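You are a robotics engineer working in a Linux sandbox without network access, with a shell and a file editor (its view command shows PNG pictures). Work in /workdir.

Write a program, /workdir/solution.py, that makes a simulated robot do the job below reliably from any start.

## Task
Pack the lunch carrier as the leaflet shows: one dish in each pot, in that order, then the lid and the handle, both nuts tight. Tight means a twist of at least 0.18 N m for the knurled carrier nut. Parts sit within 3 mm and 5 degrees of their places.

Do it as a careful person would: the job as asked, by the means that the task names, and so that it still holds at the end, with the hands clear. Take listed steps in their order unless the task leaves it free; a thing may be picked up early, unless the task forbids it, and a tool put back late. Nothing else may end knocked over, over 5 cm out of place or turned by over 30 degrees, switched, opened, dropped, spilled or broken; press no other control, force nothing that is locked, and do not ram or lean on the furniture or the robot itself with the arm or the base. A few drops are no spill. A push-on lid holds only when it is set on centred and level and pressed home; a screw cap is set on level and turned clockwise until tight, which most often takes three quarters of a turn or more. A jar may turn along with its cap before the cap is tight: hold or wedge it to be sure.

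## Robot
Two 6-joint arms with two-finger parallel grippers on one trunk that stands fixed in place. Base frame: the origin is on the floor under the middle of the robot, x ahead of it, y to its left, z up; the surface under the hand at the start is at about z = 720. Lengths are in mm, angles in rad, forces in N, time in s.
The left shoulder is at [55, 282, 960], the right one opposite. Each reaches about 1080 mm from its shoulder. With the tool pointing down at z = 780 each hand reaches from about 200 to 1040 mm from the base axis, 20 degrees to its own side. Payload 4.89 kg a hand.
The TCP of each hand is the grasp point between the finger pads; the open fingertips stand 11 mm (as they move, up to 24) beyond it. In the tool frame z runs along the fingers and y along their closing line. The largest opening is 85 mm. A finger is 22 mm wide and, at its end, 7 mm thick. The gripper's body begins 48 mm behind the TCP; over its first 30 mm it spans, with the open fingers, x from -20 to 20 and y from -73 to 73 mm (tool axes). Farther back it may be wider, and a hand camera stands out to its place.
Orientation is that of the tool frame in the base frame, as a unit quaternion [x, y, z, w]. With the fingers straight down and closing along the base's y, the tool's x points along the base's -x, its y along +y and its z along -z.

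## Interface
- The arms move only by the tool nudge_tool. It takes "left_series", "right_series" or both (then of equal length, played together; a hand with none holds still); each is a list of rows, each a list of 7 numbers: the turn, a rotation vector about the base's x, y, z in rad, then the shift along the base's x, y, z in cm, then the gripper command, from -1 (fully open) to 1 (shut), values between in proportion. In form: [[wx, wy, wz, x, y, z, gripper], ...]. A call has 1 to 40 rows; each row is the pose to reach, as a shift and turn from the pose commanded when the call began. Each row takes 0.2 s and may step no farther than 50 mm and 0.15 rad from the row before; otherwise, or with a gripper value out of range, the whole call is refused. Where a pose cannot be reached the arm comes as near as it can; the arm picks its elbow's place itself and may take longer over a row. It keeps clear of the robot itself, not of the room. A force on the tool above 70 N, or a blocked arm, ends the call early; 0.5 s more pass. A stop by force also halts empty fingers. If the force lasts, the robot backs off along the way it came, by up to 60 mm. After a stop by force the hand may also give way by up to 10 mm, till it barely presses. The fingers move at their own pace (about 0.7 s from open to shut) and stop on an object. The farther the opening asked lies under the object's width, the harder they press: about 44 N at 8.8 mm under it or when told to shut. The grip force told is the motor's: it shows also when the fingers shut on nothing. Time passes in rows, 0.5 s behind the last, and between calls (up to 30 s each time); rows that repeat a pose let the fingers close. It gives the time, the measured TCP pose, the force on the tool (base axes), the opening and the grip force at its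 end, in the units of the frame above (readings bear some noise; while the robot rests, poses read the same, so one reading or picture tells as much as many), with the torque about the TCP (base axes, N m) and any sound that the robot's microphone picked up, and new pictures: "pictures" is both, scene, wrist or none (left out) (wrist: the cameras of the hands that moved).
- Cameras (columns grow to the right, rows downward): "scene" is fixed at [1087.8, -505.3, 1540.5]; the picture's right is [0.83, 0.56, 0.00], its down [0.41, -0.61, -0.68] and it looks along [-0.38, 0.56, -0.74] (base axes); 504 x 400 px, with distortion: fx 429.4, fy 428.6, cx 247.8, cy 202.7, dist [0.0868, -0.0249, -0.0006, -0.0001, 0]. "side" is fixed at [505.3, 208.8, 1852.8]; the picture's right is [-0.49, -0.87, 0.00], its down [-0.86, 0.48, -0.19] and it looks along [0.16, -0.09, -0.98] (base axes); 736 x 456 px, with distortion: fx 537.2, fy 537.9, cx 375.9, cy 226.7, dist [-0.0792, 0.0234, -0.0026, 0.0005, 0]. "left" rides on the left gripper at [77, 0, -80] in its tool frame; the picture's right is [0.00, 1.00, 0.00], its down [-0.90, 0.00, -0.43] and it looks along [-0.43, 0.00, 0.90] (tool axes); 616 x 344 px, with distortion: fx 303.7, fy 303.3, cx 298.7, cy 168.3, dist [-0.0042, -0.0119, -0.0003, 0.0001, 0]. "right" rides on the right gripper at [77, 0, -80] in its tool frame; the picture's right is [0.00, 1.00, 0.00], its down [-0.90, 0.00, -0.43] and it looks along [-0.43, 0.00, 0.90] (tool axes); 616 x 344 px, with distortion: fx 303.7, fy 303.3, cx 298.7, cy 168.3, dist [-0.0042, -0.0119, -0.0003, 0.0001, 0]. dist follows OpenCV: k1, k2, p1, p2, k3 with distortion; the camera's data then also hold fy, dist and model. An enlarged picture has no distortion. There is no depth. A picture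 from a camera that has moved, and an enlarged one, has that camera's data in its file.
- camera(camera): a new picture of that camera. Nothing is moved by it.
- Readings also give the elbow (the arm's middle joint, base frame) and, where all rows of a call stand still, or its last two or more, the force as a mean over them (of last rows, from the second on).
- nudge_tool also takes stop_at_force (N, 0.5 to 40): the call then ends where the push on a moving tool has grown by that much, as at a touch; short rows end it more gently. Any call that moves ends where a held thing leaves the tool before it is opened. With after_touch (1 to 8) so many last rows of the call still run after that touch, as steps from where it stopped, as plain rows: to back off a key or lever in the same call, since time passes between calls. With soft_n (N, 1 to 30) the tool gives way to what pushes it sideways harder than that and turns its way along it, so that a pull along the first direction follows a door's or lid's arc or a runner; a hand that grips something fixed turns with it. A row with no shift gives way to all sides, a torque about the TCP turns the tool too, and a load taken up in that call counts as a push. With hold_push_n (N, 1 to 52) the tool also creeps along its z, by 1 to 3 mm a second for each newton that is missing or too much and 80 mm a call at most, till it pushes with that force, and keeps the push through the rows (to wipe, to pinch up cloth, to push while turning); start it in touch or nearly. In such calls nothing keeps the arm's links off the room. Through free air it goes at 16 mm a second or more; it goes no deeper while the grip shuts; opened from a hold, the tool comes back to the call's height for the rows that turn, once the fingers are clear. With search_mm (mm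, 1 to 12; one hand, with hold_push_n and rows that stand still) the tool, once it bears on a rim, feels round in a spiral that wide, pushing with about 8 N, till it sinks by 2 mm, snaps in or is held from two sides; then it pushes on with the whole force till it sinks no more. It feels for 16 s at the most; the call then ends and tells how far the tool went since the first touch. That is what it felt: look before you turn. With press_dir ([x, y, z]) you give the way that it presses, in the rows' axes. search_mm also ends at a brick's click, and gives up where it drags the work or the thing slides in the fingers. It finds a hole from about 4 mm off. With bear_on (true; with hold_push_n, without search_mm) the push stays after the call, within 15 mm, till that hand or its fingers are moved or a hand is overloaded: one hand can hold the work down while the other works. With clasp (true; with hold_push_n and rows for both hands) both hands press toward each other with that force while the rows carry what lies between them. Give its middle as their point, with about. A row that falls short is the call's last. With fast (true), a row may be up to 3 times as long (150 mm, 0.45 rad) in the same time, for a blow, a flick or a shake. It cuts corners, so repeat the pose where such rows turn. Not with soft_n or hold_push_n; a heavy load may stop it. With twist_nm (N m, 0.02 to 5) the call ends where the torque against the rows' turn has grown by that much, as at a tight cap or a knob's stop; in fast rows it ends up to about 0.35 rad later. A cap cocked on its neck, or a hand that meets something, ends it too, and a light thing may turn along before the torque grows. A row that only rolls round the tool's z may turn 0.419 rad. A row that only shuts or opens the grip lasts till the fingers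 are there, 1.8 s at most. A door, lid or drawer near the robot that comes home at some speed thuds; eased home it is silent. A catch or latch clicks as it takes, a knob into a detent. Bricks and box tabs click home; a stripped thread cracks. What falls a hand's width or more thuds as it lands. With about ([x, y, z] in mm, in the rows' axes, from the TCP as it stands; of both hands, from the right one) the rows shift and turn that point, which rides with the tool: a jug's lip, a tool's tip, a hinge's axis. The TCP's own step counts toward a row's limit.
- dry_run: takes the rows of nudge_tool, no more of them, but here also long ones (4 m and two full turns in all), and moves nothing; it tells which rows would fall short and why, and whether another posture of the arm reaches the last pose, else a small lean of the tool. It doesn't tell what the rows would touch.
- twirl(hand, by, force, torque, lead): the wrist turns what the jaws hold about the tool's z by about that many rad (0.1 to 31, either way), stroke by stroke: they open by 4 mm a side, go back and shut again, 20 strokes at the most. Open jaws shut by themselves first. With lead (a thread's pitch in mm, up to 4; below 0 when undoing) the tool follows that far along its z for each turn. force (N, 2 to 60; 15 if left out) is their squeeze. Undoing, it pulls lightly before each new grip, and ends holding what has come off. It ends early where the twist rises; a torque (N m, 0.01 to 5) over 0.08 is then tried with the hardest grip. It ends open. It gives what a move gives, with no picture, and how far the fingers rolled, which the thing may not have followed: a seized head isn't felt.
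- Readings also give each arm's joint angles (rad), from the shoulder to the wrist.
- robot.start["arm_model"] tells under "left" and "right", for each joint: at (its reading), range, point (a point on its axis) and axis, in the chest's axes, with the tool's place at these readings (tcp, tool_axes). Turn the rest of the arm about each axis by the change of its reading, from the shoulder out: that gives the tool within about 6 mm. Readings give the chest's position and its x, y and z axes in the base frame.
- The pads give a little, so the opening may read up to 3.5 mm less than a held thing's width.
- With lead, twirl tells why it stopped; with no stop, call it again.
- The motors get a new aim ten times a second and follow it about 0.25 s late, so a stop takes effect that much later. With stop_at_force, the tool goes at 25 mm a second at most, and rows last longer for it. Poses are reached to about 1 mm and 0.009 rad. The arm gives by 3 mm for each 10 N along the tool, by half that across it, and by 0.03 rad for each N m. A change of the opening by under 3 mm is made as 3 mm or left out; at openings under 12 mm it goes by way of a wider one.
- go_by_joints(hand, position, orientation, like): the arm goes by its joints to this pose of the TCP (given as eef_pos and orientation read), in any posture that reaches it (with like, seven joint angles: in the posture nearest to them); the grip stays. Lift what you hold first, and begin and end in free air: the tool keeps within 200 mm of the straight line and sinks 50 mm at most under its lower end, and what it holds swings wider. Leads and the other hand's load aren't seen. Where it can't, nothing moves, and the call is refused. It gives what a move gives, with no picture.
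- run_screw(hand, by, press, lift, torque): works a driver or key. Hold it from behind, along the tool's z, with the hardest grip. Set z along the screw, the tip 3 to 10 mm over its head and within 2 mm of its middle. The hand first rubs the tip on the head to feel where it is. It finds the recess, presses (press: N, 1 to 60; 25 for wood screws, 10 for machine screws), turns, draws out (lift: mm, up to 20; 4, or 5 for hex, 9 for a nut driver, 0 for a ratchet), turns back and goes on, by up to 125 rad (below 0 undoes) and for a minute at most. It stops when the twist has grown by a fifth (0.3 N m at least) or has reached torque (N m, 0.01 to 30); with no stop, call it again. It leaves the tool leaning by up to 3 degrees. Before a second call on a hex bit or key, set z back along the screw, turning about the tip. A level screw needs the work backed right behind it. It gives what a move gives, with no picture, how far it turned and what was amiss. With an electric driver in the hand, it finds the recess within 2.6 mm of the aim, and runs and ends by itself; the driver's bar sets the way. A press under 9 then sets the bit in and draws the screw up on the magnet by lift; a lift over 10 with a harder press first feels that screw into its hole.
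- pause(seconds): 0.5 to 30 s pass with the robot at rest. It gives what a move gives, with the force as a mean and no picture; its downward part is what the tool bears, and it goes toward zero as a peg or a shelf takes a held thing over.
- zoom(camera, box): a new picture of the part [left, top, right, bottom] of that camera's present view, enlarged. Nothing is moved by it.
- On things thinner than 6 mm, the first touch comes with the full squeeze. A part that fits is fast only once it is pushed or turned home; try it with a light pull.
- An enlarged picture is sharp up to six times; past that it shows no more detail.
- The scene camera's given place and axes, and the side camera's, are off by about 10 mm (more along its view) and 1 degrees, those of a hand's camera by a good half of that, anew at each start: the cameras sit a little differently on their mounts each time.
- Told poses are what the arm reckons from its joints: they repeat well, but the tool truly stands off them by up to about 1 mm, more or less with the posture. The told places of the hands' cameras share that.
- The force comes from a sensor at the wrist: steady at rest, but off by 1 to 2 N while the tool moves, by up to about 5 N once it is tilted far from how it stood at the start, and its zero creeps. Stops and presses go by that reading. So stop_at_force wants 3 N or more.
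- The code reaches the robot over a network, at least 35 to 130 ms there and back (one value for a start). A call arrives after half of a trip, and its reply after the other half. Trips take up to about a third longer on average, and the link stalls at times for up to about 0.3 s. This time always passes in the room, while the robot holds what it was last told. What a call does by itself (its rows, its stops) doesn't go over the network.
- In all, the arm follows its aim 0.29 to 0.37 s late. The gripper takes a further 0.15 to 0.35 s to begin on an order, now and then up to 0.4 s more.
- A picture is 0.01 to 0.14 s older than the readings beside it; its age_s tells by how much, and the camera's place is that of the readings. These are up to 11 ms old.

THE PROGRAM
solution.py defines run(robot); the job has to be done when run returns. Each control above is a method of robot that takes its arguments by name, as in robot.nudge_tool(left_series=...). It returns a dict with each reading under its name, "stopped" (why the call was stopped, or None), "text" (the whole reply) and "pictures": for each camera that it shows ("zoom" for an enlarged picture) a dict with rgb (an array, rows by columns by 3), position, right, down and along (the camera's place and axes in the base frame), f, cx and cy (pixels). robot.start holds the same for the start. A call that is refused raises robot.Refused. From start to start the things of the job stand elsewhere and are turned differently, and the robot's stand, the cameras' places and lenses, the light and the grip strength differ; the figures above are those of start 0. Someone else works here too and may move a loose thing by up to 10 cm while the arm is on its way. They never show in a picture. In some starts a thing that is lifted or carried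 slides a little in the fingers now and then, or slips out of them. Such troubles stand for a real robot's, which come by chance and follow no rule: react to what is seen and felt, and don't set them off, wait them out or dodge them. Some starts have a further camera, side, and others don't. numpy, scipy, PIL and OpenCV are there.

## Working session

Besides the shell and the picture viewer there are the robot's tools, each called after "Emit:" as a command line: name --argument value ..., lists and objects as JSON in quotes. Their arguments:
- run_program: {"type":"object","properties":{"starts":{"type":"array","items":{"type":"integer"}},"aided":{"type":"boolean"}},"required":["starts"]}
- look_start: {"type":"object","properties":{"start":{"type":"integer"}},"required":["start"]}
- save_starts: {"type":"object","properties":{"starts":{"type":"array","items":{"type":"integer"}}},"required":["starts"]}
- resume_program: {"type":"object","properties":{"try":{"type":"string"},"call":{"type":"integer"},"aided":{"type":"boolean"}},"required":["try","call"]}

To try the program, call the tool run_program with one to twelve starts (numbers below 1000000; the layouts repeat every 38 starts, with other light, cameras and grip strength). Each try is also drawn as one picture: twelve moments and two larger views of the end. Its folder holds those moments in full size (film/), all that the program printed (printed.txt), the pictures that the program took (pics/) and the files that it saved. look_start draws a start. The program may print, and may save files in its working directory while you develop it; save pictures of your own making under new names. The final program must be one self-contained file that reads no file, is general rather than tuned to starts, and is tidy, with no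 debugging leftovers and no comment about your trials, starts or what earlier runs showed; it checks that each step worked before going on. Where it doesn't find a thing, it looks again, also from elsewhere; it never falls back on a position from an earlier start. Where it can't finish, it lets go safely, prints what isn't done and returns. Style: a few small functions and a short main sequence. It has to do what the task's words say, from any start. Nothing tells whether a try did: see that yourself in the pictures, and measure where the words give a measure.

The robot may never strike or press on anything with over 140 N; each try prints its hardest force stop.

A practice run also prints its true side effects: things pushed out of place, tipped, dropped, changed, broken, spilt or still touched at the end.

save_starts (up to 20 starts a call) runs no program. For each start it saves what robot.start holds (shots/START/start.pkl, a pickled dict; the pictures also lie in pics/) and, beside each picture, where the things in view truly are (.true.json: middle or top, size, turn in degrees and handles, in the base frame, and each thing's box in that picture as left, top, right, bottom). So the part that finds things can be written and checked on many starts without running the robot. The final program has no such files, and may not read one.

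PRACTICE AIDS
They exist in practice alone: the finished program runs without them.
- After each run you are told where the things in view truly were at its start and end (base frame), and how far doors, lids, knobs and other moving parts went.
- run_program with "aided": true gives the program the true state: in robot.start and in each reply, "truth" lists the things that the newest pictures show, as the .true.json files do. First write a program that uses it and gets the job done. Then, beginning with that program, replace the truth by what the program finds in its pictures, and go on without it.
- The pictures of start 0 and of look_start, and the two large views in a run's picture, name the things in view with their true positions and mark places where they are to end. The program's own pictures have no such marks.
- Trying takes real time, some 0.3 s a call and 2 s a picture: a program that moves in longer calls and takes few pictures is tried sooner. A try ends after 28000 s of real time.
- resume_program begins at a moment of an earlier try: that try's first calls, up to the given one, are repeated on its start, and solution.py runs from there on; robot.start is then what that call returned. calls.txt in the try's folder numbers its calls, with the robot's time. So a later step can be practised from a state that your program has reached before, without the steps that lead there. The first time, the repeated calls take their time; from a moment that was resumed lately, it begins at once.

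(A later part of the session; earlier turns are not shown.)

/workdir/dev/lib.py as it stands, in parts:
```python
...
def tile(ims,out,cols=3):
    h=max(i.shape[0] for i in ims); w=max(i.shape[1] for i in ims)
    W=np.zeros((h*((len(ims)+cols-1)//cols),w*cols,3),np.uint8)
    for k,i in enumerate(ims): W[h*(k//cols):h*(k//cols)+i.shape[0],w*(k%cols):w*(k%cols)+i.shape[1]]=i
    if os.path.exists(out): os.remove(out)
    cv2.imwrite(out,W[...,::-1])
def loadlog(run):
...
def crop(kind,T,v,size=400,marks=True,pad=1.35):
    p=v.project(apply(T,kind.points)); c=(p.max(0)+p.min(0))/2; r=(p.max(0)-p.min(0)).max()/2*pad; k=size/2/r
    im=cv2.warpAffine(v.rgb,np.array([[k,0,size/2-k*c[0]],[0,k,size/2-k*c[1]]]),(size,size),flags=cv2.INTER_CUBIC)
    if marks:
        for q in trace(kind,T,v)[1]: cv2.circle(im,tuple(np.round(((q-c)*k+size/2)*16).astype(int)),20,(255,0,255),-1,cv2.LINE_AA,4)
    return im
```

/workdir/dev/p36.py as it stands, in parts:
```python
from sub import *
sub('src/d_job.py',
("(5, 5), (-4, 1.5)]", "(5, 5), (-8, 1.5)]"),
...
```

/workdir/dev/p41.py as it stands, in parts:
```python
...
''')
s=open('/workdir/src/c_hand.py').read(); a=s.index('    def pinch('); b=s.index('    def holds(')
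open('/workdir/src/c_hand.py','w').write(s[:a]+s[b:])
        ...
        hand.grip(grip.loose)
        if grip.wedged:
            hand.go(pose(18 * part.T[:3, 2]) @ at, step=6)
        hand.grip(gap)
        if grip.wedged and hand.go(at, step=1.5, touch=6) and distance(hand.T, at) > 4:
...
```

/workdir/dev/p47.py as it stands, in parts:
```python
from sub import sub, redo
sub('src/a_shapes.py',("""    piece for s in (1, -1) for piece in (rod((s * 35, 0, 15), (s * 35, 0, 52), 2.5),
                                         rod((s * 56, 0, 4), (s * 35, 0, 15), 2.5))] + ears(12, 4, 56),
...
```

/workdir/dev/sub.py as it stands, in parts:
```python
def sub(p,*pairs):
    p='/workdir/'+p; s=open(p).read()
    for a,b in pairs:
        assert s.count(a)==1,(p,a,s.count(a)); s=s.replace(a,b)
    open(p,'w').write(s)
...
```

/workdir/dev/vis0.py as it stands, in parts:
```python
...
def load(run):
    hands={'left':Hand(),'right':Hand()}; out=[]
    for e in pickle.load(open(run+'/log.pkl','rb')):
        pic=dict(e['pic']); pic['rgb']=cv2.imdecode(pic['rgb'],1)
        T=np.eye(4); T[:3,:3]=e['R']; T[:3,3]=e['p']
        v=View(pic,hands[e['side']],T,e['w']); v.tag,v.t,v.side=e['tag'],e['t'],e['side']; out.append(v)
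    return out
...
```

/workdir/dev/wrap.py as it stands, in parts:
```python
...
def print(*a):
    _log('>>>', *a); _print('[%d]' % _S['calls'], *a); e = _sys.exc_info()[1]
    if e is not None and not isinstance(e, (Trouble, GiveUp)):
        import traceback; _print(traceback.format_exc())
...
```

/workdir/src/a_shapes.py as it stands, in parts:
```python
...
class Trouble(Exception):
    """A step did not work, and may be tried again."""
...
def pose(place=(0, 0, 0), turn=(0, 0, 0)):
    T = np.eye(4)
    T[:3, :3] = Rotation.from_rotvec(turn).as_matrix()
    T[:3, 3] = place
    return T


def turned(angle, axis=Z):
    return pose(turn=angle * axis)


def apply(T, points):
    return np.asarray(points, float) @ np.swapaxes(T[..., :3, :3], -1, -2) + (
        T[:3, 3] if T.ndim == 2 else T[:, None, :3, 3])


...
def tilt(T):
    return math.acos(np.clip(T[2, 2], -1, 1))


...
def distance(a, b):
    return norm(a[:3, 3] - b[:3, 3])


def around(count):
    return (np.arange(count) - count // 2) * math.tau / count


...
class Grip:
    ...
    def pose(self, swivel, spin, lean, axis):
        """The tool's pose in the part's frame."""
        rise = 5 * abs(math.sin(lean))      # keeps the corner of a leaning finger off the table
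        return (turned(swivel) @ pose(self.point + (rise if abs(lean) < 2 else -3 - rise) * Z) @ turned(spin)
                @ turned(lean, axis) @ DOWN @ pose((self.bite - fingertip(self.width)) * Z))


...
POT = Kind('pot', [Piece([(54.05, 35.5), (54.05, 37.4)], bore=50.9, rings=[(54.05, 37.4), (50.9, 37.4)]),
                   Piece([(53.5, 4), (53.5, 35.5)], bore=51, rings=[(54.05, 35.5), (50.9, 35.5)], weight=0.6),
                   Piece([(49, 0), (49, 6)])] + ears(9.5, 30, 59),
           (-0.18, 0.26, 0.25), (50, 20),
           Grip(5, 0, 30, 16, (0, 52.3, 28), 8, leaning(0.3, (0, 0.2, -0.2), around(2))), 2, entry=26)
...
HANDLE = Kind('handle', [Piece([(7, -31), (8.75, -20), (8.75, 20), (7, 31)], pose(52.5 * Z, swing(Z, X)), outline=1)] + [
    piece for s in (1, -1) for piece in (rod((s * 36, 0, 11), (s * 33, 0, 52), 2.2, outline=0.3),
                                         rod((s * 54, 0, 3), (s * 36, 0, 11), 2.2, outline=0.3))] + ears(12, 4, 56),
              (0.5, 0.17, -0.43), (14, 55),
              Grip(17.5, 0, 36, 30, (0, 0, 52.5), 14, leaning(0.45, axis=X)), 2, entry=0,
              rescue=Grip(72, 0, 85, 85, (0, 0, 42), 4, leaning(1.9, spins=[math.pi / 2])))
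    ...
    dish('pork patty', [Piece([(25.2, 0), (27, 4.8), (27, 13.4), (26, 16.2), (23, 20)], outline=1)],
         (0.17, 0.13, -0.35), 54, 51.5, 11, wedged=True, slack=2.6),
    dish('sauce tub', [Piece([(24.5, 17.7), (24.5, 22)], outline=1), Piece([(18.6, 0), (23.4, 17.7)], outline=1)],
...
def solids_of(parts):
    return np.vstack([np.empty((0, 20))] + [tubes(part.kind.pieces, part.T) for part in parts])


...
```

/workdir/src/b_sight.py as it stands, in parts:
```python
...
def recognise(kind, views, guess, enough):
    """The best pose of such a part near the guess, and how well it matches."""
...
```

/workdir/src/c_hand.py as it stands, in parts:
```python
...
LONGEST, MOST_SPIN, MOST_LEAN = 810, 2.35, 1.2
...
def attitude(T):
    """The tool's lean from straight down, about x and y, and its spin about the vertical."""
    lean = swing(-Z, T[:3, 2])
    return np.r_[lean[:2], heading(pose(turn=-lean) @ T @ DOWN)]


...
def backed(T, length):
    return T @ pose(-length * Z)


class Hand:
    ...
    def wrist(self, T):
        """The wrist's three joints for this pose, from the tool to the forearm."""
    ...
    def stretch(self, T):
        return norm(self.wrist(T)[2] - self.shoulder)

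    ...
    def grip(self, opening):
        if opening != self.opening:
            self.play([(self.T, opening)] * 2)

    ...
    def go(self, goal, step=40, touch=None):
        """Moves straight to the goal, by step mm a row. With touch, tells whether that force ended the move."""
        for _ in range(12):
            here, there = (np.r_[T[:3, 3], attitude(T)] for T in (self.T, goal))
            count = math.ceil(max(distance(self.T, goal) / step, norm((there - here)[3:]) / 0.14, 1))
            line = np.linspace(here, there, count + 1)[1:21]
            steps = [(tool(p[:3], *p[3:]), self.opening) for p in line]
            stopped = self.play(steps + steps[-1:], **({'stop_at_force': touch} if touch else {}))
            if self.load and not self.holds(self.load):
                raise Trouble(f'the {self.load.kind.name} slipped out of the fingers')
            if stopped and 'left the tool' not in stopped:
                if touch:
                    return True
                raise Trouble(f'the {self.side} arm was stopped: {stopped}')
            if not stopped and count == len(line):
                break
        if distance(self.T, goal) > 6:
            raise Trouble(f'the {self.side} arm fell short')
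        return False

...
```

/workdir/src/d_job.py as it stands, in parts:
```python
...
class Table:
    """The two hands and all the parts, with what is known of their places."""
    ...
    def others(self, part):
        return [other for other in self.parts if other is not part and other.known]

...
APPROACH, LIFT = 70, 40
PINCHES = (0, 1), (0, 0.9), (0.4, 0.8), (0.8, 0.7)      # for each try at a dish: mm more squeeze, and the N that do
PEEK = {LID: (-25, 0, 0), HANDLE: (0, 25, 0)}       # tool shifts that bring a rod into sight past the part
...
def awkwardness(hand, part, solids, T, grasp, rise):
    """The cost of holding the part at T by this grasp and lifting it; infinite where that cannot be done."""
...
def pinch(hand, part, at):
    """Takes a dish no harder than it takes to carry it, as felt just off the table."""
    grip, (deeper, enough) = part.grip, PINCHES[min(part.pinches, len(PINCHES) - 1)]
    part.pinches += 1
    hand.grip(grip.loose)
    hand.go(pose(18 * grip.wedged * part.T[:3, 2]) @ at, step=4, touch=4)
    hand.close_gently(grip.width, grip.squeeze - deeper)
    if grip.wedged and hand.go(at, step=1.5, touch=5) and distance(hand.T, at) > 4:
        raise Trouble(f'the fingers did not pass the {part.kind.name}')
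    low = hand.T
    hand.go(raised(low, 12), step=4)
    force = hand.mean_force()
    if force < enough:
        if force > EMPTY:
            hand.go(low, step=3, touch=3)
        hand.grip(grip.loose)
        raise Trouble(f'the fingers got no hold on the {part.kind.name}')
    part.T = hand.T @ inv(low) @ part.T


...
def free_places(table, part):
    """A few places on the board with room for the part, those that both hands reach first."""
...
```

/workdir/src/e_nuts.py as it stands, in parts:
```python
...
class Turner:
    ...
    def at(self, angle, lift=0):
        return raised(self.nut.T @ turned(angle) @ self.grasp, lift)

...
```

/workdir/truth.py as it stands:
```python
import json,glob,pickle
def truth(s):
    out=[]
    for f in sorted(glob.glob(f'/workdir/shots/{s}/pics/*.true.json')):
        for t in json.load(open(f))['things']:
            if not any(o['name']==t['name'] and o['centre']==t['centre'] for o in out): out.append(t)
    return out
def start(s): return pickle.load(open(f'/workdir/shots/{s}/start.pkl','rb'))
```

```bash
cd /workdir && cat dev/sub.py; cat > dev/p49.py <<'EOF'
from sub import *
sub('src/c_hand.py',("""            count = math.ceil(max(distance(self.T, goal) / step, norm((there - here)[3:]) / 0.14, 1))
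""","""            turn = norm((there - here)[3:5]) + abs(there - here)[5]
            count = math.ceil(max(distance(self.T, goal) / step, turn / 0.14, 1))
"""))
sub('src/d_job.py',("PINCHES = (0, 1), (0, 0.9), (0.4, 0.8), (0.8, 0.7)      #","PINCHES = (0, 1.3), (0, 1.25), (0.4, 1.15), (0.8, 1.05)     #"),
("""    if grip.wedged and hand.go(at, step=1.5, touch=5) and distance(hand.T, at) > 4:
        raise Trouble(f'the fingers did not pass the {part.kind.name}')
""","""    if grip.wedged:
        hand.go(at, step=1.5, touch=4.5)
"""))
sub('src/a_shapes.py',("54, 51.5, 11, wedged","54, 51.2, 11, wedged"))
EOF
PYTHONPATH=dev:$PYTHONPATH python dev/p49.py; grep -n "PACK\|PLAN\|see pot\|>>>" runs/046_start256/log.txt | head -30 | cut -c1-200; grep -n "PACK\|PLAN\|see pot\|>>>\|stop" runs/046_start241/log.txt | head -50 | cut -c1-200
```

```text
def sub(p,*pairs):
    p='/workdir/'+p; s=open(p).read()
    for a,b in pairs:
        assert s.count(a)==1,(p,a,s.count(a)); s=s.replace(a,b)
    open(p,'w').write(s)
def redo(p,start,end,new):
    p='/workdir/'+p; s=open(p).read(); assert s.count(start)==1,(start,s.count(start)); i=s.index(start); j=s.index(end,i+1) if end else len(s)
    open(p,'w').write(s[:i]+new+s[j:])
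6:[  61   109 p25]  see pot left match 0.93 [722.1 349.1 729.5] yaw -89.7 tilt 0.0 ERR [ 0.1  0.1 -0.8] yaw 0.3 tilt 0.0 0.6s
7:[  65   114 p27]  see pot left match 0.91 [723.4 169.1 729.4] yaw -89.7 tilt 0.0 ERR [ 0.4  0.1 -0.9] yaw 0.3 tilt 0.0 0.8s
8:[  69   119 p29]  see pot left match 0.90 [888.2 200.  729.5] yaw 1.5 tilt 0.0 ERR [ 0.2 -1.  -0.8] yaw -0.5 tilt 0.0 0.8s
9:[  73   124 p31]  see pot left match 0.83 [871.3 438.2 728.7] yaw -174.9 tilt 11.7 ERR [ 0.4 -0.1 -1. ] yaw 0.1 tilt 0.7 2.0s
18:[ 106   168 p47] >>> wall 594
20:[ 106   168 p47] PACK pot
21:[ 106   168 p47] PLAN pot 1 None 0.0s
22:[ 106   168 p47] >>> Trying again: no way to grasp the pot.
24:[ 115   182 p51]  see pot left match 0.83 [871.4 437.9 728.7] yaw 5.1 tilt 11.7 ERR [ 0.4 -0.3 -1. ] yaw 0.1 tilt 0.7 0.2s
25:[ 115   182 p51] PLAN pot 1 None 0.0s
26:[ 115   182 p51] >>> Trying again: no way to grasp the pot.
28:[ 125   201 p55]  see pot left match 0.82 [871.5 438.  728.6] yaw 5.1 tilt 11.7 ERR [ 0.5 -0.2 -1.1] yaw 0.1 tilt 0.7 0.2s
29:[ 125   201 p55] PLAN pot 1 None 0.0s
30:[ 125   201 p55] >>> Trying again: no way to grasp the pot.
32:[ 135   220 p59]  see pot left match 0.82 [871.3 437.6 729.1] yaw 5.1 tilt 11.8 ERR [ 0.4 -0.6 -0.6] yaw 0.1 tilt 0.8 0.2s
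33:[ 135   220 p59] PLAN pot 1 None 0.0s
34:[ 135   220 p59] >>> Trying again: no way to grasp the pot.
36:[ 145   239 p63]  see pot left match 0.82 [871.7 438.  728.4] yaw 5.1 tilt 11.6 ERR [ 0.8 -0.2 -1.3] yaw 0.1 tilt 0.6 0.2s
37:[ 145   239 p63] PLAN pot 1 None 0.0s
38:[ 145   239 p63] >>> Trying again: no way to grasp the pot.
40:[ 155   258 p67]  see pot left match 0.81 [871.5 438.4 728. ] yaw 5.0 tilt 11.6 ERR [ 0.6  0.2 -1.7] yaw 0.0 tilt 0.6 0.2s
41:[ 155   258 p67] PLAN pot 1 None 0.0s
42:[ 155   258 p67] >>> Trying again: no way to grasp the pot.
44:[ 165   278 p71]  see pot left match 0.83 [871.5 438.  728.7] yaw 5.1 tilt 11.7 ERR [ 0.6 -0.2 -1. ] yaw 0.1 tilt 0.7 0.2s
45:[ 165   278 p71] PLAN pot 1 None 0.0s
46:[ 165   278 p71] >>> Trying again: no way to grasp the pot.
48:[ 175   298 p75]  see pot left match 0.82 [871.4 437.9 728.4] yaw 5.1 tilt 11.6 ERR [ 0.5 -0.3 -1.3] yaw 0.1 tilt 0.6 0.3s
49:[ 175   298 p75] PLAN pot 1 None 0.0s
50:[ 175   298 p75] >>> Trying again: no way to grasp the pot.
52:[ 185   317 p79]  see pot left match 0.80 [871.5 438.2 728.3] yaw 5.0 tilt 11.6 ERR [ 0.5 -0.1 -1.4] yaw 0.0 tilt 0.6 0.2s
4:[  53    95 p21]  see pot left match 0.93 [638.9 152.5 728.5] yaw 56.2 tilt 0.0 ERR [-1.1  0.5 -1.8] yaw 0.2 tilt 0.0 0.7s
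5:[  57   100 p23]  see pot left match 0.86 [618.4 354.6 728.5] yaw 44.1 tilt 0.0 ERR [-0.6  0.6 -1.8] yaw 0.1 tilt 0.0 0.7s
6:[  61   105 p25]  see pot left match 0.91 [869.6 211.9 728.2] yaw -4.9 tilt 0.0 ERR [-0.4 -0.1 -2.1] yaw 0.1 tilt 0.0 0.8s
7:[  66   115 p27]  see pot right match 0.36 [1013.7  -35.1  759.7] yaw 118.3 tilt 0.0 ERR [ 143.7 -247.1   29.4] yaw -56.7 tilt 0.0 9.2s
8:[  71   133 p29]  see pot left match 0.08 [815.6 618.2 730.4] yaw 1.7 tilt 0.0 ERR [-22.4 244.2   2.1] yaw 2.7 tilt -11.0 9.2s
9:[  75   146 p31]  see pot left match 0.84 [837.4 371.3 727.2] yaw 178.9 tilt 10.8 ERR [-0.5  0.8 -1.4] yaw -0.1 tilt -0.2 1.6s
18:[ 110   197 p47] >>> wall 543
20:[ 110   197 p47] PACK pot
21:[ 110   197 p47] PLAN pot 1 None 0.0s
22:[ 110   197 p47] PLAN pot 8 ('left', array([-0.05,  0.27, -0.49]), array([ 0.13,  0.27, -0.45])) 0.8s
23:[ 115   207 p49]  see pot left match 0.82 [837.4 371.4 727.2] yaw 178.9 tilt 10.7 ERR [-0.5  0.9 -1.4] yaw -0.1 tilt -0.3 0.2s
24:[ 119   213 p50]  see pot left match 0.83 [837.4 371.3 727.3] yaw 178.8 tilt 10.7 ERR [-0.5  0.8 -1.3] yaw -0.2 tilt -0.3 0.3s
25:[ 122   219 p50] >>> Trying again: the fingers missed the pot.
27:[ 136   244 p54]  see pot left match 0.29 [835.3 396.5 732.9] yaw 94.2 tilt 12.4 ERR [-61.6 -53.6  12.1] yaw -74.8 tilt 12.4 12.1s
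28:[ 140   260 p56]  see pot left match 0.27 [865.5 407.9 727.5] yaw -49.8 tilt 0.0 ERR [-30.5 -46.1   7.2] yaw -38.8 tilt 0.0 11.2s
29:[ 145   279 p58]  see pot right match 0.20 [790.6 -73.9 733.9] yaw -90.0 tilt 0.0 ERR [ 150.6 -225.9    3.6] yaw 34.0 tilt 0.0 12.7s
30:[ 161   313 p65]  see pot right match 0.42 [1037.7  -39.3  729.7] yaw -51.8 tilt 11.6 ERR [ 164.  -251.5   -1. ] yaw -46.8 tilt 11.6 11.0s
31:[ 165   328 p67]  see pot right match 0.39 [1021.5 -125.5  737.6] yaw -144.2 tilt 7.7 ERR [ 149.4 -336.     7.1] yaw 40.8 tilt 7.7 11.3s
32:[ 170   348 p69]  see pot left match 0.42 [1057.2   93.7  726.4] yaw -61.5 tilt 12.2 ERR [ 183.3 -118.    -4.4] yaw -56.5 tilt 12.2 12.3s
33:[ 174   364 p71]  see pot left match 0.86 [895.6 454.6 718.2] yaw -11.1 tilt 0.0 ERR [-0.4  0.6 -2.1] yaw -0.1 tilt 0.0 1.0s
34:[ 174   364 p71] >>> Trying again: the pot was not where it had been.
36:[ 184   383 p75]  see pot left match 0.84 [895.6 454.3 718.4] yaw -11.1 tilt 0.0 ERR [-0.4  0.3 -1.9] yaw -0.1 tilt 0.0 0.2s
37:[ 184   383 p75] PLAN pot 1 None 0.0s
38:[ 184   383 p75] PLAN pot 8 ('left', array([ 0.39, -0.46,  0.71]), array([-0.47,  0.37, -2.24])) 0.3s
39:[ 188   387 p77]  see pot left match 0.86 [895.4 454.2 718.7] yaw 168.9 tilt 0.0 ERR [-0.6  0.2 -1.6] yaw -0.1 tilt 0.0 0.2s
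40:[ 192   394 p78]  see pot left match 0.80 [895.6 454.3 718.5] yaw 169.0 tilt 0.0 ERR [-0.4  0.3 -1.8] yaw -0.0 tilt 0.0 0.4s
41:[ 202   419 p78]    stop left stopped in row 8 (left hand): the force on the tool changed  [794.8, 108.1, 772.7] [2.1, -1.2, 1.2] 5.2 []
44:[ 214   437 p82]  see pot left match 0.88 [831.7  72.1 728.5] yaw 3.0 tilt 0.0 ERR [-1.3  0.1 -1.8] yaw -0.0 tilt 0.0 1.0s
45:[ 214   437 p82] PLAN pot 1 ('left', array([ 0.01,  0.1 , -0.15]), array([-0.1 ,  0.02,  1.38])) 0.5s
47:[ 222   447 p86]  see pot left match 0.92 [831.9  72.2 728.4] yaw 3.0 tilt 0.0 ERR [-1.1  0.2 -1.9] yaw -0.0 tilt 0.0 0.2s
48:[ 226   453 p87]  see pot left match 0.90 [832.   72.3 728.4] yaw 3.0 tilt 0.0 ERR [-1.   0.3 -1.9] yaw -0.0 tilt 0.0 0.3s
50:[ 240   484 p88]    stop left stopped in row 7 (left hand): the force on the tool changed  [739.1, -64.8, 779.1] [-0.1, -0.8, 0.8] 3.2 []
52:[ 248   497 p90]  see pot left match 0.87 [790.  -75.4 734.3] yaw 90.5 tilt 0.0 ERR [-0.   0.6 -2. ] yaw 0.5 tilt 0.0 0.2s
54:[ 252   501 p92]  see pot left match 0.85 [789.9 -74.8 734.5] yaw 90.5 tilt 0.0 ERR [-0.1  1.2 -1.8] yaw 0.5 tilt 0.0 0.2s
57:[ 257   509 p94] PLAN corn cake 1 ('right', array([-0., -0.,  0.]), array([-0., -0.,  0.])) 1.7s
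58:[ 283   555 p96]    stop right stopped in row 5 (right hand): the held thing left the tool; [782.6, -446.4, 756.9] [-0.1, -0.5, 0.5] 53.2 []
59:[ 327   623 p99] >>> DENTS corn cake 2.08@50.0 1.86@50.0 1.78@49.6 1.44@50.0
62:[ 334   633 p101] PLAN flan 1 ('right', array([ 0., -0., -0.]), array([ 0., -0., -0.])) 1.9s
63:[ 404   747 p106] >>> DENTS flan 1.98@48.0 1.80@48.9 1.72@48.4 1.96@48.0
66:[ 411   757 p108] PLAN pork patty 1 ('right', array([-0., -0.,  0.]), array([-0., -0.,  0.])) 2.4s
67:[ 419   777 p108]    stop right stopped in row 13 (right hand): the force on the tool change [605.4, -380.7, 757.0] [-0.3, -0.5, -0.1] 52.8 []
68:[ 428   788 p108] >>> WEDGE 52.5 tilt 0.00 w 52.4 table 0.24 air 0.00
70:[ 437   799 p110] PLAN pork patty 1 ('right', array([-0.  ,  0.  ,  1.05]), array([-0.,  0.,  0.])) 2.8s
71:[ 445   820 p110]    stop right stopped in row 13 (right hand): the force on the tool change [605.9, -379.6, 758.2] [-0.3, 0.2, -0.5] 51.7 []
72:[ 454   831 p110] >>> WEDGE 52.0 tilt 0.00 w 51.7 table 0.52 air 0.08
74:[ 463   843 p112] PLAN pork patty 1 ('right', array([-0.  , -0.  , -1.05]), array([-0., -0.,  0.])) 2.6s
75:[ 472   865 p112]    stop right stopped in row 12 (right hand): the force on the tool change [606.1, -380.2, 757.7] [-0.4, -0.5, 0.0] 51.7 []
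76:[ 481   876 p112] >>> WEDGE 51.5 tilt 0.00 w 51.7 table 0.84 air 0.04
79:[ 490   889 p114] PLAN handle 1 ('left', array([ 0.  , -0.  , -1.34]), array([ 0.  , -0.  , -1.34])) 0.3s
82:[ 505   918 p117]    stop left  [649.0, -40.3, 970.7] [1.3, -0.7, 0.9] 84.4 ['heard: thud, thud']
```

```bash
cd /workdir && cat > dev/t72.py <<'EOF'
import lib; from lib import *
class R: start=pickle.load(open('shots/0/start.pkl','rb'))
L=pickle.load(open('runs/046_start256/log.pkl','rb')); st=L['states'][106]
t=Table(R)
for p,(local,on) in zip(t.parts,st['parts']): p.local=local
t.pots=[t.parts[i] for i in st['pots']]; t.flat_places=st['flat']; t.hands[0].wall=594
pot=max(t.pots,key=lambda p:p.T[1,3]); h=t.hands[0]
for p in t.parts: print(p.kind.name,p.T[:3,3].round(),p.T[:3,2].round(2))
sol=solids_of(t.others(pot))
for grip in (POT.grip,POT.rescue):
  pot.grip=grip; out=[]
  for w in grip.ways:
    for a in around(2):
        T=pot.T@turned(a); g=grip.pose(*w); at=T@g
        c=awkwardness(h,pot,sol,T,g,LIFT)
        if abs(attitude(at)[2])<MOST_SPIN: out.append((c,np.round(w[:3],2),attitude(at).round(2),at[:3,3].round(),round(h.stretch(at)),round(h.stretch(backed(at,70))),round(h.wrist(at)[:,1].max()),round(h.wrist(backed(at,70))[:,1].max())))
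  out.sort(key=lambda o:(o[0],max(o[4]-810,o[6]-526)))
  for o in out[:12]: print(o)
  print()
print(free_places(t,pot))
EOF
PYTHONPATH=dev:$PYTHONPATH python dev/t72.py
```

```text
frame [846.  -5. 730.] [-0.  0.  1.]
pot [722. 349. 729.] [0. 0. 1.]
pot [723. 169. 729.] [-0.  0.  1.]
pot [888. 200. 729.] [0. 0. 1.]
pot [871. 438. 729.] [0.   0.2  0.98]
lid [ 725. -171.  730.] [-0.  0.  1.]
handle [711.  -6. 729.] [-0.  0.  1.]
flan [ 748. -446.  730.] [ 0.01 -0.47  0.88]
sauce tub [ 834. -137.  728.] [0. 0. 1.]
pork patty [ 842. -415.  734.] [0. 0. 1.]
corn cake [ 895. -298.  733.] [0. 0. 1.]
nut [ 973. -203.  720.] [-0.  0.  1.]
nut [ 962. -256.  720.] [-0.  0.  1.]
(inf, array([ 0.2 , -3.14, -0.3 ]), array([-0.11, -0.28,  0.32]), array([882., 397., 783.]), 646, 633, 538, 544)
(inf, array([ 0.2 , -3.14, -0.2 ]), array([-0.14, -0.19,  0.31]), array([883., 397., 783.]), 669, 664, 545, 553)
(inf, array([ 0.  , -3.14, -0.3 ]), array([-0.17, -0.3 ,  0.12]), array([871., 396., 783.]), 633, 619, 548, 557)
(inf, array([ 0.  , -3.14, -0.2 ]), array([-0.18, -0.2 ,  0.11]), array([873., 396., 783.]), 657, 651, 551, 561)
(inf, array([-0.2 , -3.14,  0.3 ]), array([-0.16,  0.3 , -0.14]), array([871., 396., 783.]), 782, 813, 551, 561)
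(inf, array([ 0.2 , -3.14, -0.1 ]), array([-0.17, -0.09,  0.3 ]), array([885., 398., 783.]), 694, 697, 552, 562)
(inf, array([-0.2 , -3.14,  0.2 ]), array([-0.18,  0.2 , -0.13]), array([869., 396., 783.]), 754, 779, 553, 564)
(inf, array([ 0.  , -3.14, -0.1 ]), array([-0.19, -0.1 ,  0.1 ]), array([875., 396., 783.]), 683, 685, 554, 565)
(inf, array([-0.2 , -3.14,  0.1 ]), array([-0.19,  0.1 , -0.12]), array([867., 396., 783.]), 726, 744, 555, 567)
(inf, array([ 0.  , -3.14,  0.  ]), array([-0.2 ,  0.  ,  0.09]), array([876., 396., 782.]), 709, 720, 557, 569)
(inf, array([-0.2 , -3.14,  0.  ]), array([-0.2 ,  0.  , -0.11]), array([866., 396., 782.]), 699, 709, 557, 569)
(inf, array([-0.2 , -3.14, -0.1 ]), array([-0.21, -0.1 , -0.1 ]), array([864., 396., 783.]), 672, 675, 558, 570)

(np.float64(1.2169151684175132), array([ 0.9 , -3.14, -0.6 ]), array([ 0.31, -0.32,  1.02]), array([910., 412., 779.]), 675, 659, 467, 449)
(np.float64(1.5449691166401571), array([0.9, 0. , 0.6]), array([ 0.31, -0.32, -2.12]), array([910., 412., 779.]), 675, 659, 467, 449)
(np.float64(2.077530437068918), array([ 0.9 , -3.14, -0.45]), array([ 0.18, -0.24,  1.02]), array([911., 413., 779.]), 688, 678, 494, 483)
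(np.float64(2.2838053456487017), array([ 0.45, -3.14, -0.6 ]), array([ 0.12, -0.5 ,  0.59]), array([891., 399., 782.]), 617, 584, 493, 485)
(np.float64(2.2958739098815077), array([-0.9 , -3.14,  0.45]), array([ 0.13,  0.31, -0.84]), array([838., 407., 781.]), 751, 782, 499, 492)
(np.float64(2.4106300261153684), array([0.9 , 0.  , 0.45]), array([ 0.18, -0.24, -2.13]), array([911., 413., 779.]), 688, 678, 494, 483)
(np.float64(2.7226075939037426), array([ 0.45, -3.14, -0.45]), array([ 0.04, -0.38,  0.58]), array([892., 400., 782.]), 639, 617, 510, 508)
(np.float64(2.733641305039667), array([-0.9 ,  0.  , -0.45]), array([0.13, 0.31, 2.3 ]), array([838., 407., 781.]), 751, 782, 499, 492)
(np.float64(2.989765498203234), array([ 0.9 , -3.14, -0.3 ]), array([ 0.05, -0.16,  1.01]), array([913., 415., 779.]), 706, 702, 522, 519)
(np.float64(3.0537789660884838), array([-0.9 , -3.14,  0.3 ]), array([ 0.02,  0.21, -0.83]), array([837., 409., 781.]), 723, 748, 523, 522)
(np.float64(3.1770146199147793), array([ 0.9,  0. , -0.6]), array([ 0.31, -0.32,  1.02]), array([823., 468., 768.]), 583, 564, 513, 496)
(np.float64(3.327806341026926), array([0.9, 0. , 0.3]), array([ 0.05, -0.16, -2.13]), array([913., 415., 779.]), 706, 702, 522, 519)

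[]
```

```bash
cd /workdir && grep -n "handle" runs/046_start257/log.txt | cut -c1-190 | head -40; cat dev/t71.py | head -40
```

```text
9:[  75   115 p31]  see handle right match 0.93 [619.7  -6.3 728.9] yaw -90.1 tilt 0.0 ERR [-0.3  0.7 -0.5] yaw -0.1 tilt 0.0 0.3s
57:[ 385   598 p73] ===== handle
58:[ 389   602 p75]  see handle right match 0.90 [619.3  -6.  729.7] yaw 89.9 tilt 0.0 ERR [-0.7  1.   0.3] yaw -0.1 tilt 0.0 0.2s
59:[ 389   602 p75] PLAN handle 1 ('left', array([ 0.  , -0.  ,  1.57]), array([ 0.  , -0.  ,  1.57])) 0.3s
60:[ 394   610 p77]  see handle left match 0.90 [619.2  -6.6 729.2] yaw 90.0 tilt 0.0 ERR [-0.8  0.4 -0.2] yaw -0.0 tilt 0.0 0.2s
61:[ 398   617 p78]  see handle left match 0.89 [619.1  -6.6 729.2] yaw 89.9 tilt 0.0 ERR [-0.9  0.4 -0.2] yaw -0.1 tilt 0.0 0.3s
63:[ 411   639 p80]  see handle right match 0.48 [630.6 -34.5 739.9] yaw 130.7 tilt 92.5 ERR [-0.2  3.4 -1.4] yaw 24.7 tilt -1.5 14.6s
64:[ 415   657 p82]  see handle right match 0.52 [618.6 -23.9 749.4] yaw 107.8 tilt 100.7 ERR [-6.7  3.2  3.7] yaw 1.8 tilt 6.7 14.7s
65:[ 431   690 p89]  see handle right match 0.81 [623.7 -26.5 742.6] yaw 106.5 tilt 93.5 ERR [-1.   0.1  0.8] yaw 0.5 tilt -0.5 13.1s
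66:[ 431   690 p89] >>> again: the handle was not where it had been
67:[ 435   707 p91]  see handle right match 0.78 [624.3 -26.6 743.5] yaw -73.1 tilt 95.0 ERR [-0.5  0.3  0.9] yaw 0.9 tilt 1.0 12.3s
68:[ 435   707 p91] >>>   lies handle [624. -27. 744.] tilt 1.66
69:[ 435   707 p91] PLAN handle 8 None 0.1s
70:[ 435   707 p91] PLAN handle 12 ('left', array([0.01, 0.06, 0.3 ]), array([ 0.06,  0.  , -1.57])) 0.2s
71:[ 440   727 p93]  see handle left match 0.79 [623.9 -27.2 743.8] yaw -73.1 tilt 95.8 ERR [-1.  -0.3  0.7] yaw 0.9 tilt 1.8 13.0s
72:[ 443   743 p94]  see handle left match 0.73 [624.6 -26.3 743.9] yaw -74.1 tilt 97.4 ERR [-0.2  0.  -0.1] yaw -0.1 tilt 3.4 0.3s
74:[ 452   763 p94]    release handle [810.53 391.61 742.24] gf 46.0
75:[ 459   773 p96]  see handle left match 0.71 [809.7 290.4 750. ] yaw 179.8 tilt 100.6 ERR [ -2.7 -42.5   5.4] yaw -0.2 tilt 14.6 14.9s
76:[ 459   773 p96] >>>   lies handle [810. 290. 750.] tilt 1.76
77:[ 459   773 p96] PLAN handle 8 None 0.0s
78:[ 459   773 p96] PLAN handle 12 ('left', array([ 0.14,  0.09, -1.58]), array([0.  , 0.14, 0.  ])) 0.2s
79:[ 463   792 p98]  see handle left match 0.71 [810. 290. 746.] yaw 180.0 tilt 97.0 ERR [ -2.3 -42.6   3.3] yaw -0.0 tilt 11.0 14.5s
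80:[ 466   812 p99]  see handle left match 0.60 [812.1 395.1 735. ] yaw -2.7 tilt 88.2 ERR [-1.3  1.5 -3. ] yaw -2.7 tilt 2.2 21.9s
81:[ 466   812 p99] >>> again: the handle has shifted
82:[ 472   842 p101]  see handle left match 0.71 [809.9 290.2 744.1] yaw 179.7 tilt 95.9 ERR [ -2.1 -42.3   1.9] yaw -0.3 tilt 9.9 16.0s
83:[ 472   842 p101] >>>   lies handle [810. 290. 744.] tilt 1.67
84:[ 472   842 p101] PLAN handle 8 None 0.0s
85:[ 472   842 p101] PLAN handle 12 ('left', array([-0.07,  0.08, -1.57]), array([ 0.  , -0.07,  0.  ])) 0.2s
86:[ 476   862 p103]  see handle left match 0.69 [809.9 289.6 744.3] yaw -180.0 tilt 94.8 ERR [ -2.4 -42.9   2.7] yaw 0.0 tilt 8.8 16.0s
87:[ 479   883 p104]  see handle left match 0.62 [809.4 394.2 740.5] yaw 0.3 tilt 90.3 ERR [-2.4  0.6  1.4] yaw 0.3 tilt 4.3 23.8s
88:[ 479   883 p104] >>> again: the handle has shifted
89:[ 485   915 p106]  see handle left match 0.70 [810.  289.9 744.7] yaw 179.9 tilt 95.8 ERR [ -2.3 -42.6   2.6] yaw -0.1 tilt 9.8 13.7s
90:[ 485   915 p106] >>>   lies handle [810. 290. 745.] tilt 1.67
91:[ 485   915 p106] PLAN handle 8 None 0.0s
92:[ 485   915 p106] PLAN handle 12 ('left', array([-0.07,  0.09,  1.57]), array([ 0.07,  0.  , -1.57])) 0.2s
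93:[ 489   933 p108]  see handle left match 0.70 [809.7 289.5 745.7] yaw -0.1 tilt 95.9 ERR [ -2.5 -43.    3.6] yaw -0.1 tilt 9.9 13.8s
94:[ 492   952 p109]  see handle left match 0.68 [810.1 289.7 745.3] yaw -0.1 tilt 96.1 ERR [ -2.2 -42.9   3. ] yaw -0.1 tilt 10.1 20.7s
96:[ 500   992 p109]    release handle [810.64 391.87 744.15] gf 46.6
97:[ 507  1002 p111]  see handle left match 0.84 [808.9 287.  739.7] yaw -179.9 tilt 90.1 ERR [-2.1 -0.3  0.7] yaw 0.1 tilt 4.1 14.6s
98:[ 507  1002 p111] >>>   lies handle [809. 287. 740.] tilt 1.57
from lib import *
for run in sorted(glob.glob('runs/032_start*'))+sorted(glob.glob('runs/045_start*')):
    st=pickle.load(open(run+'/log.pkl','rb'))['states']; st=st[min(st)]; out=[]
    for e in loadlog(run[5:]):
        if e['kind']!='handle' or e['tag']!='rec' or e['score']<0.6: continue
        vs=e['get']()
        for v in vs: v.hand.wood=st['hands'][v.hand.side=='right'][1]
        patch=apply(e['T'],np.vstack([circle(s*14,55,16) for s in (0.4,0.7)]))
        out.append(max(likeness(HANDLE,np.median(v.sample(v.project(patch)[None])[0],axis=0),v) for v in vs))
    print(run[-3:],len(out),'min %.2f'%min(out),end='; ')
```

```bash
cd /workdir && cat > dev/t73.py <<'EOF'
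from lib import *
ims=[]
for run,ns in (('046_start257',(411,431,459,466,507)),('046_start240',None),('046_start262',None)):
    es=[e for e in loadlog(run) if e['kind']=='handle' and e['tag']=='rec' and e['t'] and e['t']['tilt']>30]
    es=[e for e in es if e['n'] in ns] if ns else es[:2]
    for e in es:
        v=e['get']()[-1]; print(run,e['n'],'%.2f'%e['score'],e['t']['centre'],e['t']['tilt'])
        T=pose(np.array(e['t']['centre'])-apply(e['T'],HANDLE.middle))@e['T']
        im=crop(HANDLE,e['T'],v,380,pad=1.7); ims.append(im)
tile(ims,'o73.png',4)
EOF
PYTHONPATH=dev:$PYTHONPATH python dev/t73.py
```

```text
046_start257 411 0.48 [654.0, -18.0, 740.0] 94
046_start257 431 0.81 [654.0, -18.0, 740.0] 94
046_start257 459 0.71 [812.0, 363.0, 739.0] 86
046_start257 466 0.60 [812.0, 363.0, 739.0] 86
046_start257 507 0.84 [811.0, 318.0, 739.0] 86
046_start240 423 0.74 [657.0, -22.0, 740.0] 94
046_start240 427 0.77 [657.0, -22.0, 740.0] 94
046_start262 460 0.25 [569.0, 135.0, 727.0] 74
046_start262 464 0.26 [569.0, 135.0, 727.0] 74
```

View /workdir/o73.png

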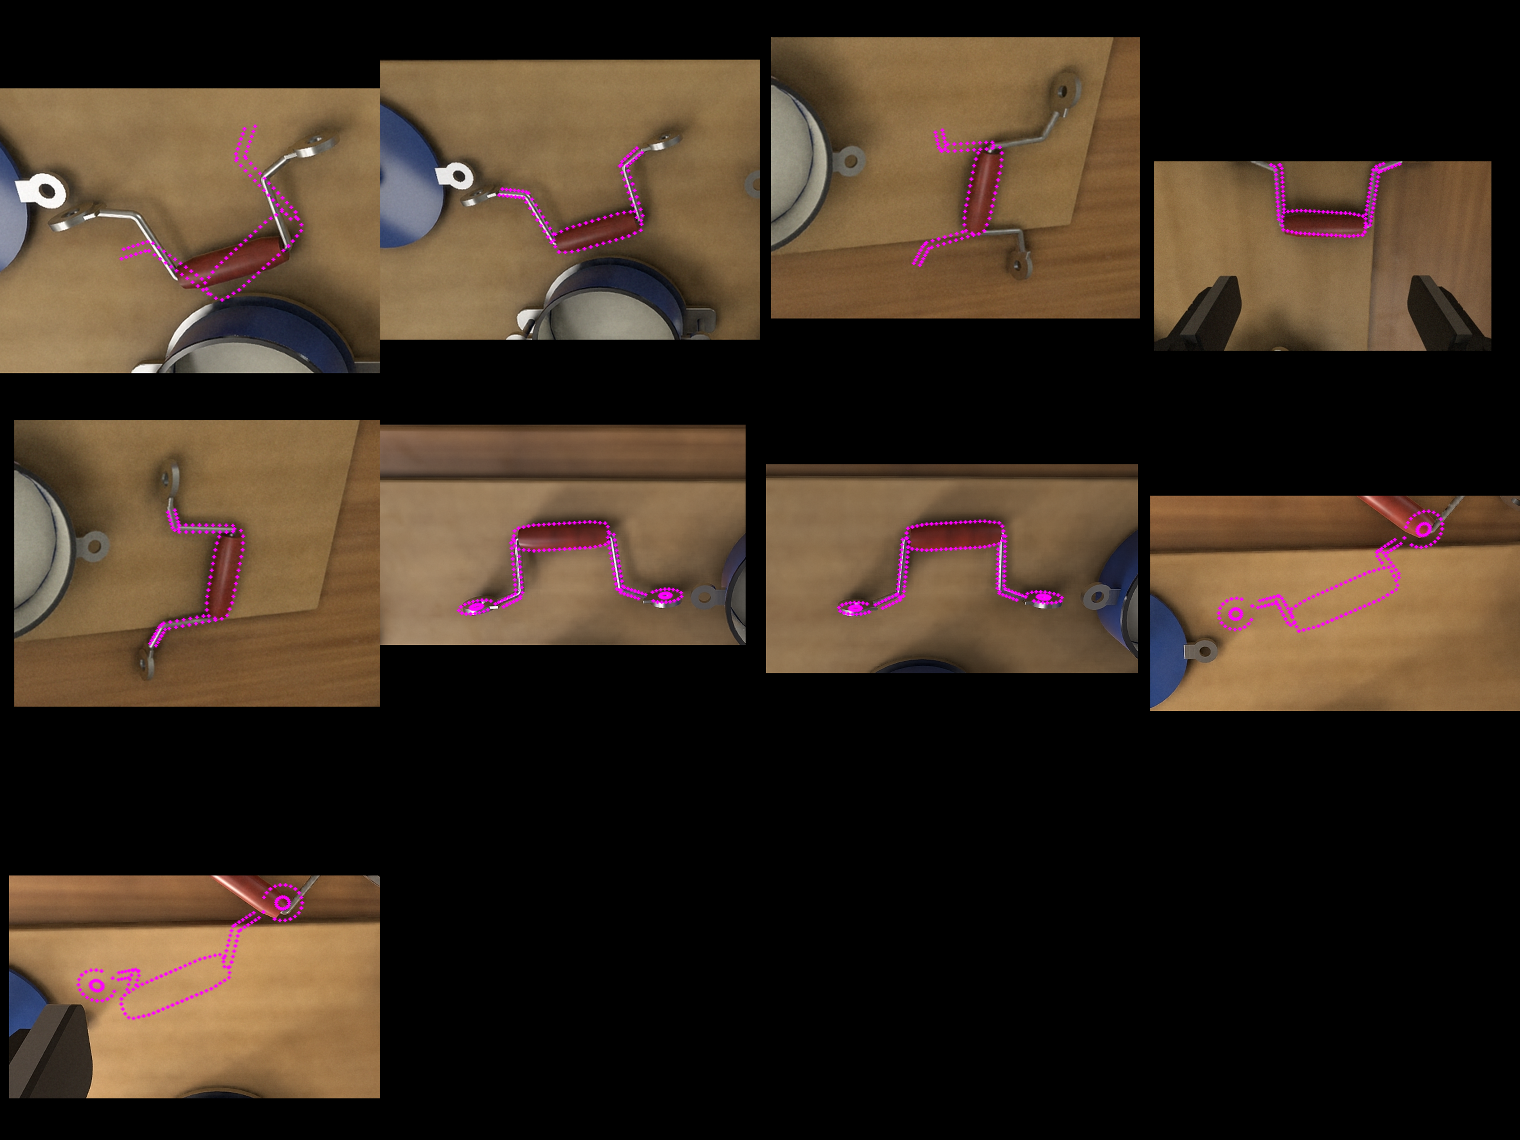

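```bash
cd /workdir && cat > dev/t74.py <<'EOF'
import lib; from lib import *
w=float(sys.argv[1])
for p in HANDLE.pieces:
    if p.bore==4: p.outline=w
lying=[];errs=[]
for run in ['046_start257','046_start240','046_start238','046_start241','046_start242','046_start191','046_start264','046_start256','046_start258']:
    for e in loadlog(run):
        if e['kind']!='handle' or e['tag']!='rec' or not e['t']: continue
        t=e['t']
        if t['tilt']>30:
            if run[-3:] not in('257','240') or e['n'] not in (431,435,459,463,466,472,479,489,507,423,427): continue
            T,q=recognise(HANDLE,e['get'](),e['T0'],0.85)
            print(run[-3:],e['n'],'%.2f>%.2f'%(e['score'],q),(apply(T,HANDLE.middle)-t['centre']).round(1),flush=True)
        elif e['score']>0.6:
            T,q=recognise(HANDLE,e['get'](),e['T0'],0.85)
            errs.append(np.r_[e['score'],q,apply(T,HANDLE.middle)-apply(e['T'],HANDLE.middle),math.degrees(tilt(T)),math.degrees(tilt(e['T']))])
errs=np.array(errs); print(w,len(errs),'mean',errs.mean(0),'min',errs.min(0),'max',errs.max(0))
EOF
(PYTHONPATH=dev:$PYTHONPATH timeout 500 python dev/t74.py 0.4 > /tmp/a.txt 2>&1 &) ; PYTHONPATH=dev:$PYTHONPATH timeout 500 python dev/t74.py 0.8 > /tmp/b.txt 2>&1; sleep 10; cat /tmp/a.txt /tmp/b.txt
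```

```text
257 431 0.81>0.67 [-0.2 -1.6 -2. ]
257 435 0.78>0.79 [-0.3  0.3  0.3]
257 459 0.71>0.59 [ -2.7 -42.8   3.4]
257 463 0.71>0.61 [ -2.3 -42.5   4.3]
257 466 0.60>0.63 [-1.9  0.6  1.4]
257 472 0.71>0.69 [-1.8  1.7 -0.9]
257 479 0.62>0.62 [-2.5  0.6  1.4]
257 489 0.70>0.60 [ -2.5 -43.    3.4]
257 507 0.84>0.81 [-1.8 -0.3 -0.3]
240 423 0.74>0.73 [-0.7  0.4  2.4]
240 427 0.77>0.76 [0.1 0.7 0.8]
0.4 37 mean [ 0.88  0.87  0.01 -0.01  0.03  0.66  0.66] min [ 0.73  0.73 -0.03 -0.03 -0.03  0.    0.  ] max [0.94 0.92 0.03 0.01 0.14 4.9  4.93]
257 431 0.81>0.64 [-0.3 -2.5 -0.7]
257 435 0.78>0.79 [-0.3  0.4  0.2]
257 459 0.71>0.58 [-2.7  1.   2.3]
257 463 0.71>0.62 [-2.   1.1  0.3]
257 466 0.60>0.60 [-1.7  0.6  2.2]
257 472 0.71>0.69 [-1.6  1.8 -1.1]
257 479 0.62>0.55 [-1.7  1.3 -2.1]
257 489 0.70>0.66 [-2.3  1.2 -8.1]
257 507 0.84>0.79 [-1.7 -0.3 -0.4]
240 423 0.74>0.73 [-0.8  0.4  2.6]
240 427 0.77>0.75 [0.1 0.7 0.9]
0.8 37 mean [ 0.88  0.87  0.01 -0.02  0.06  0.66  0.66] min [ 0.73  0.73 -0.03 -0.04 -0.06  0.    0.  ] max [0.94 0.91 0.05 0.01 0.18 4.91 4.93]
```

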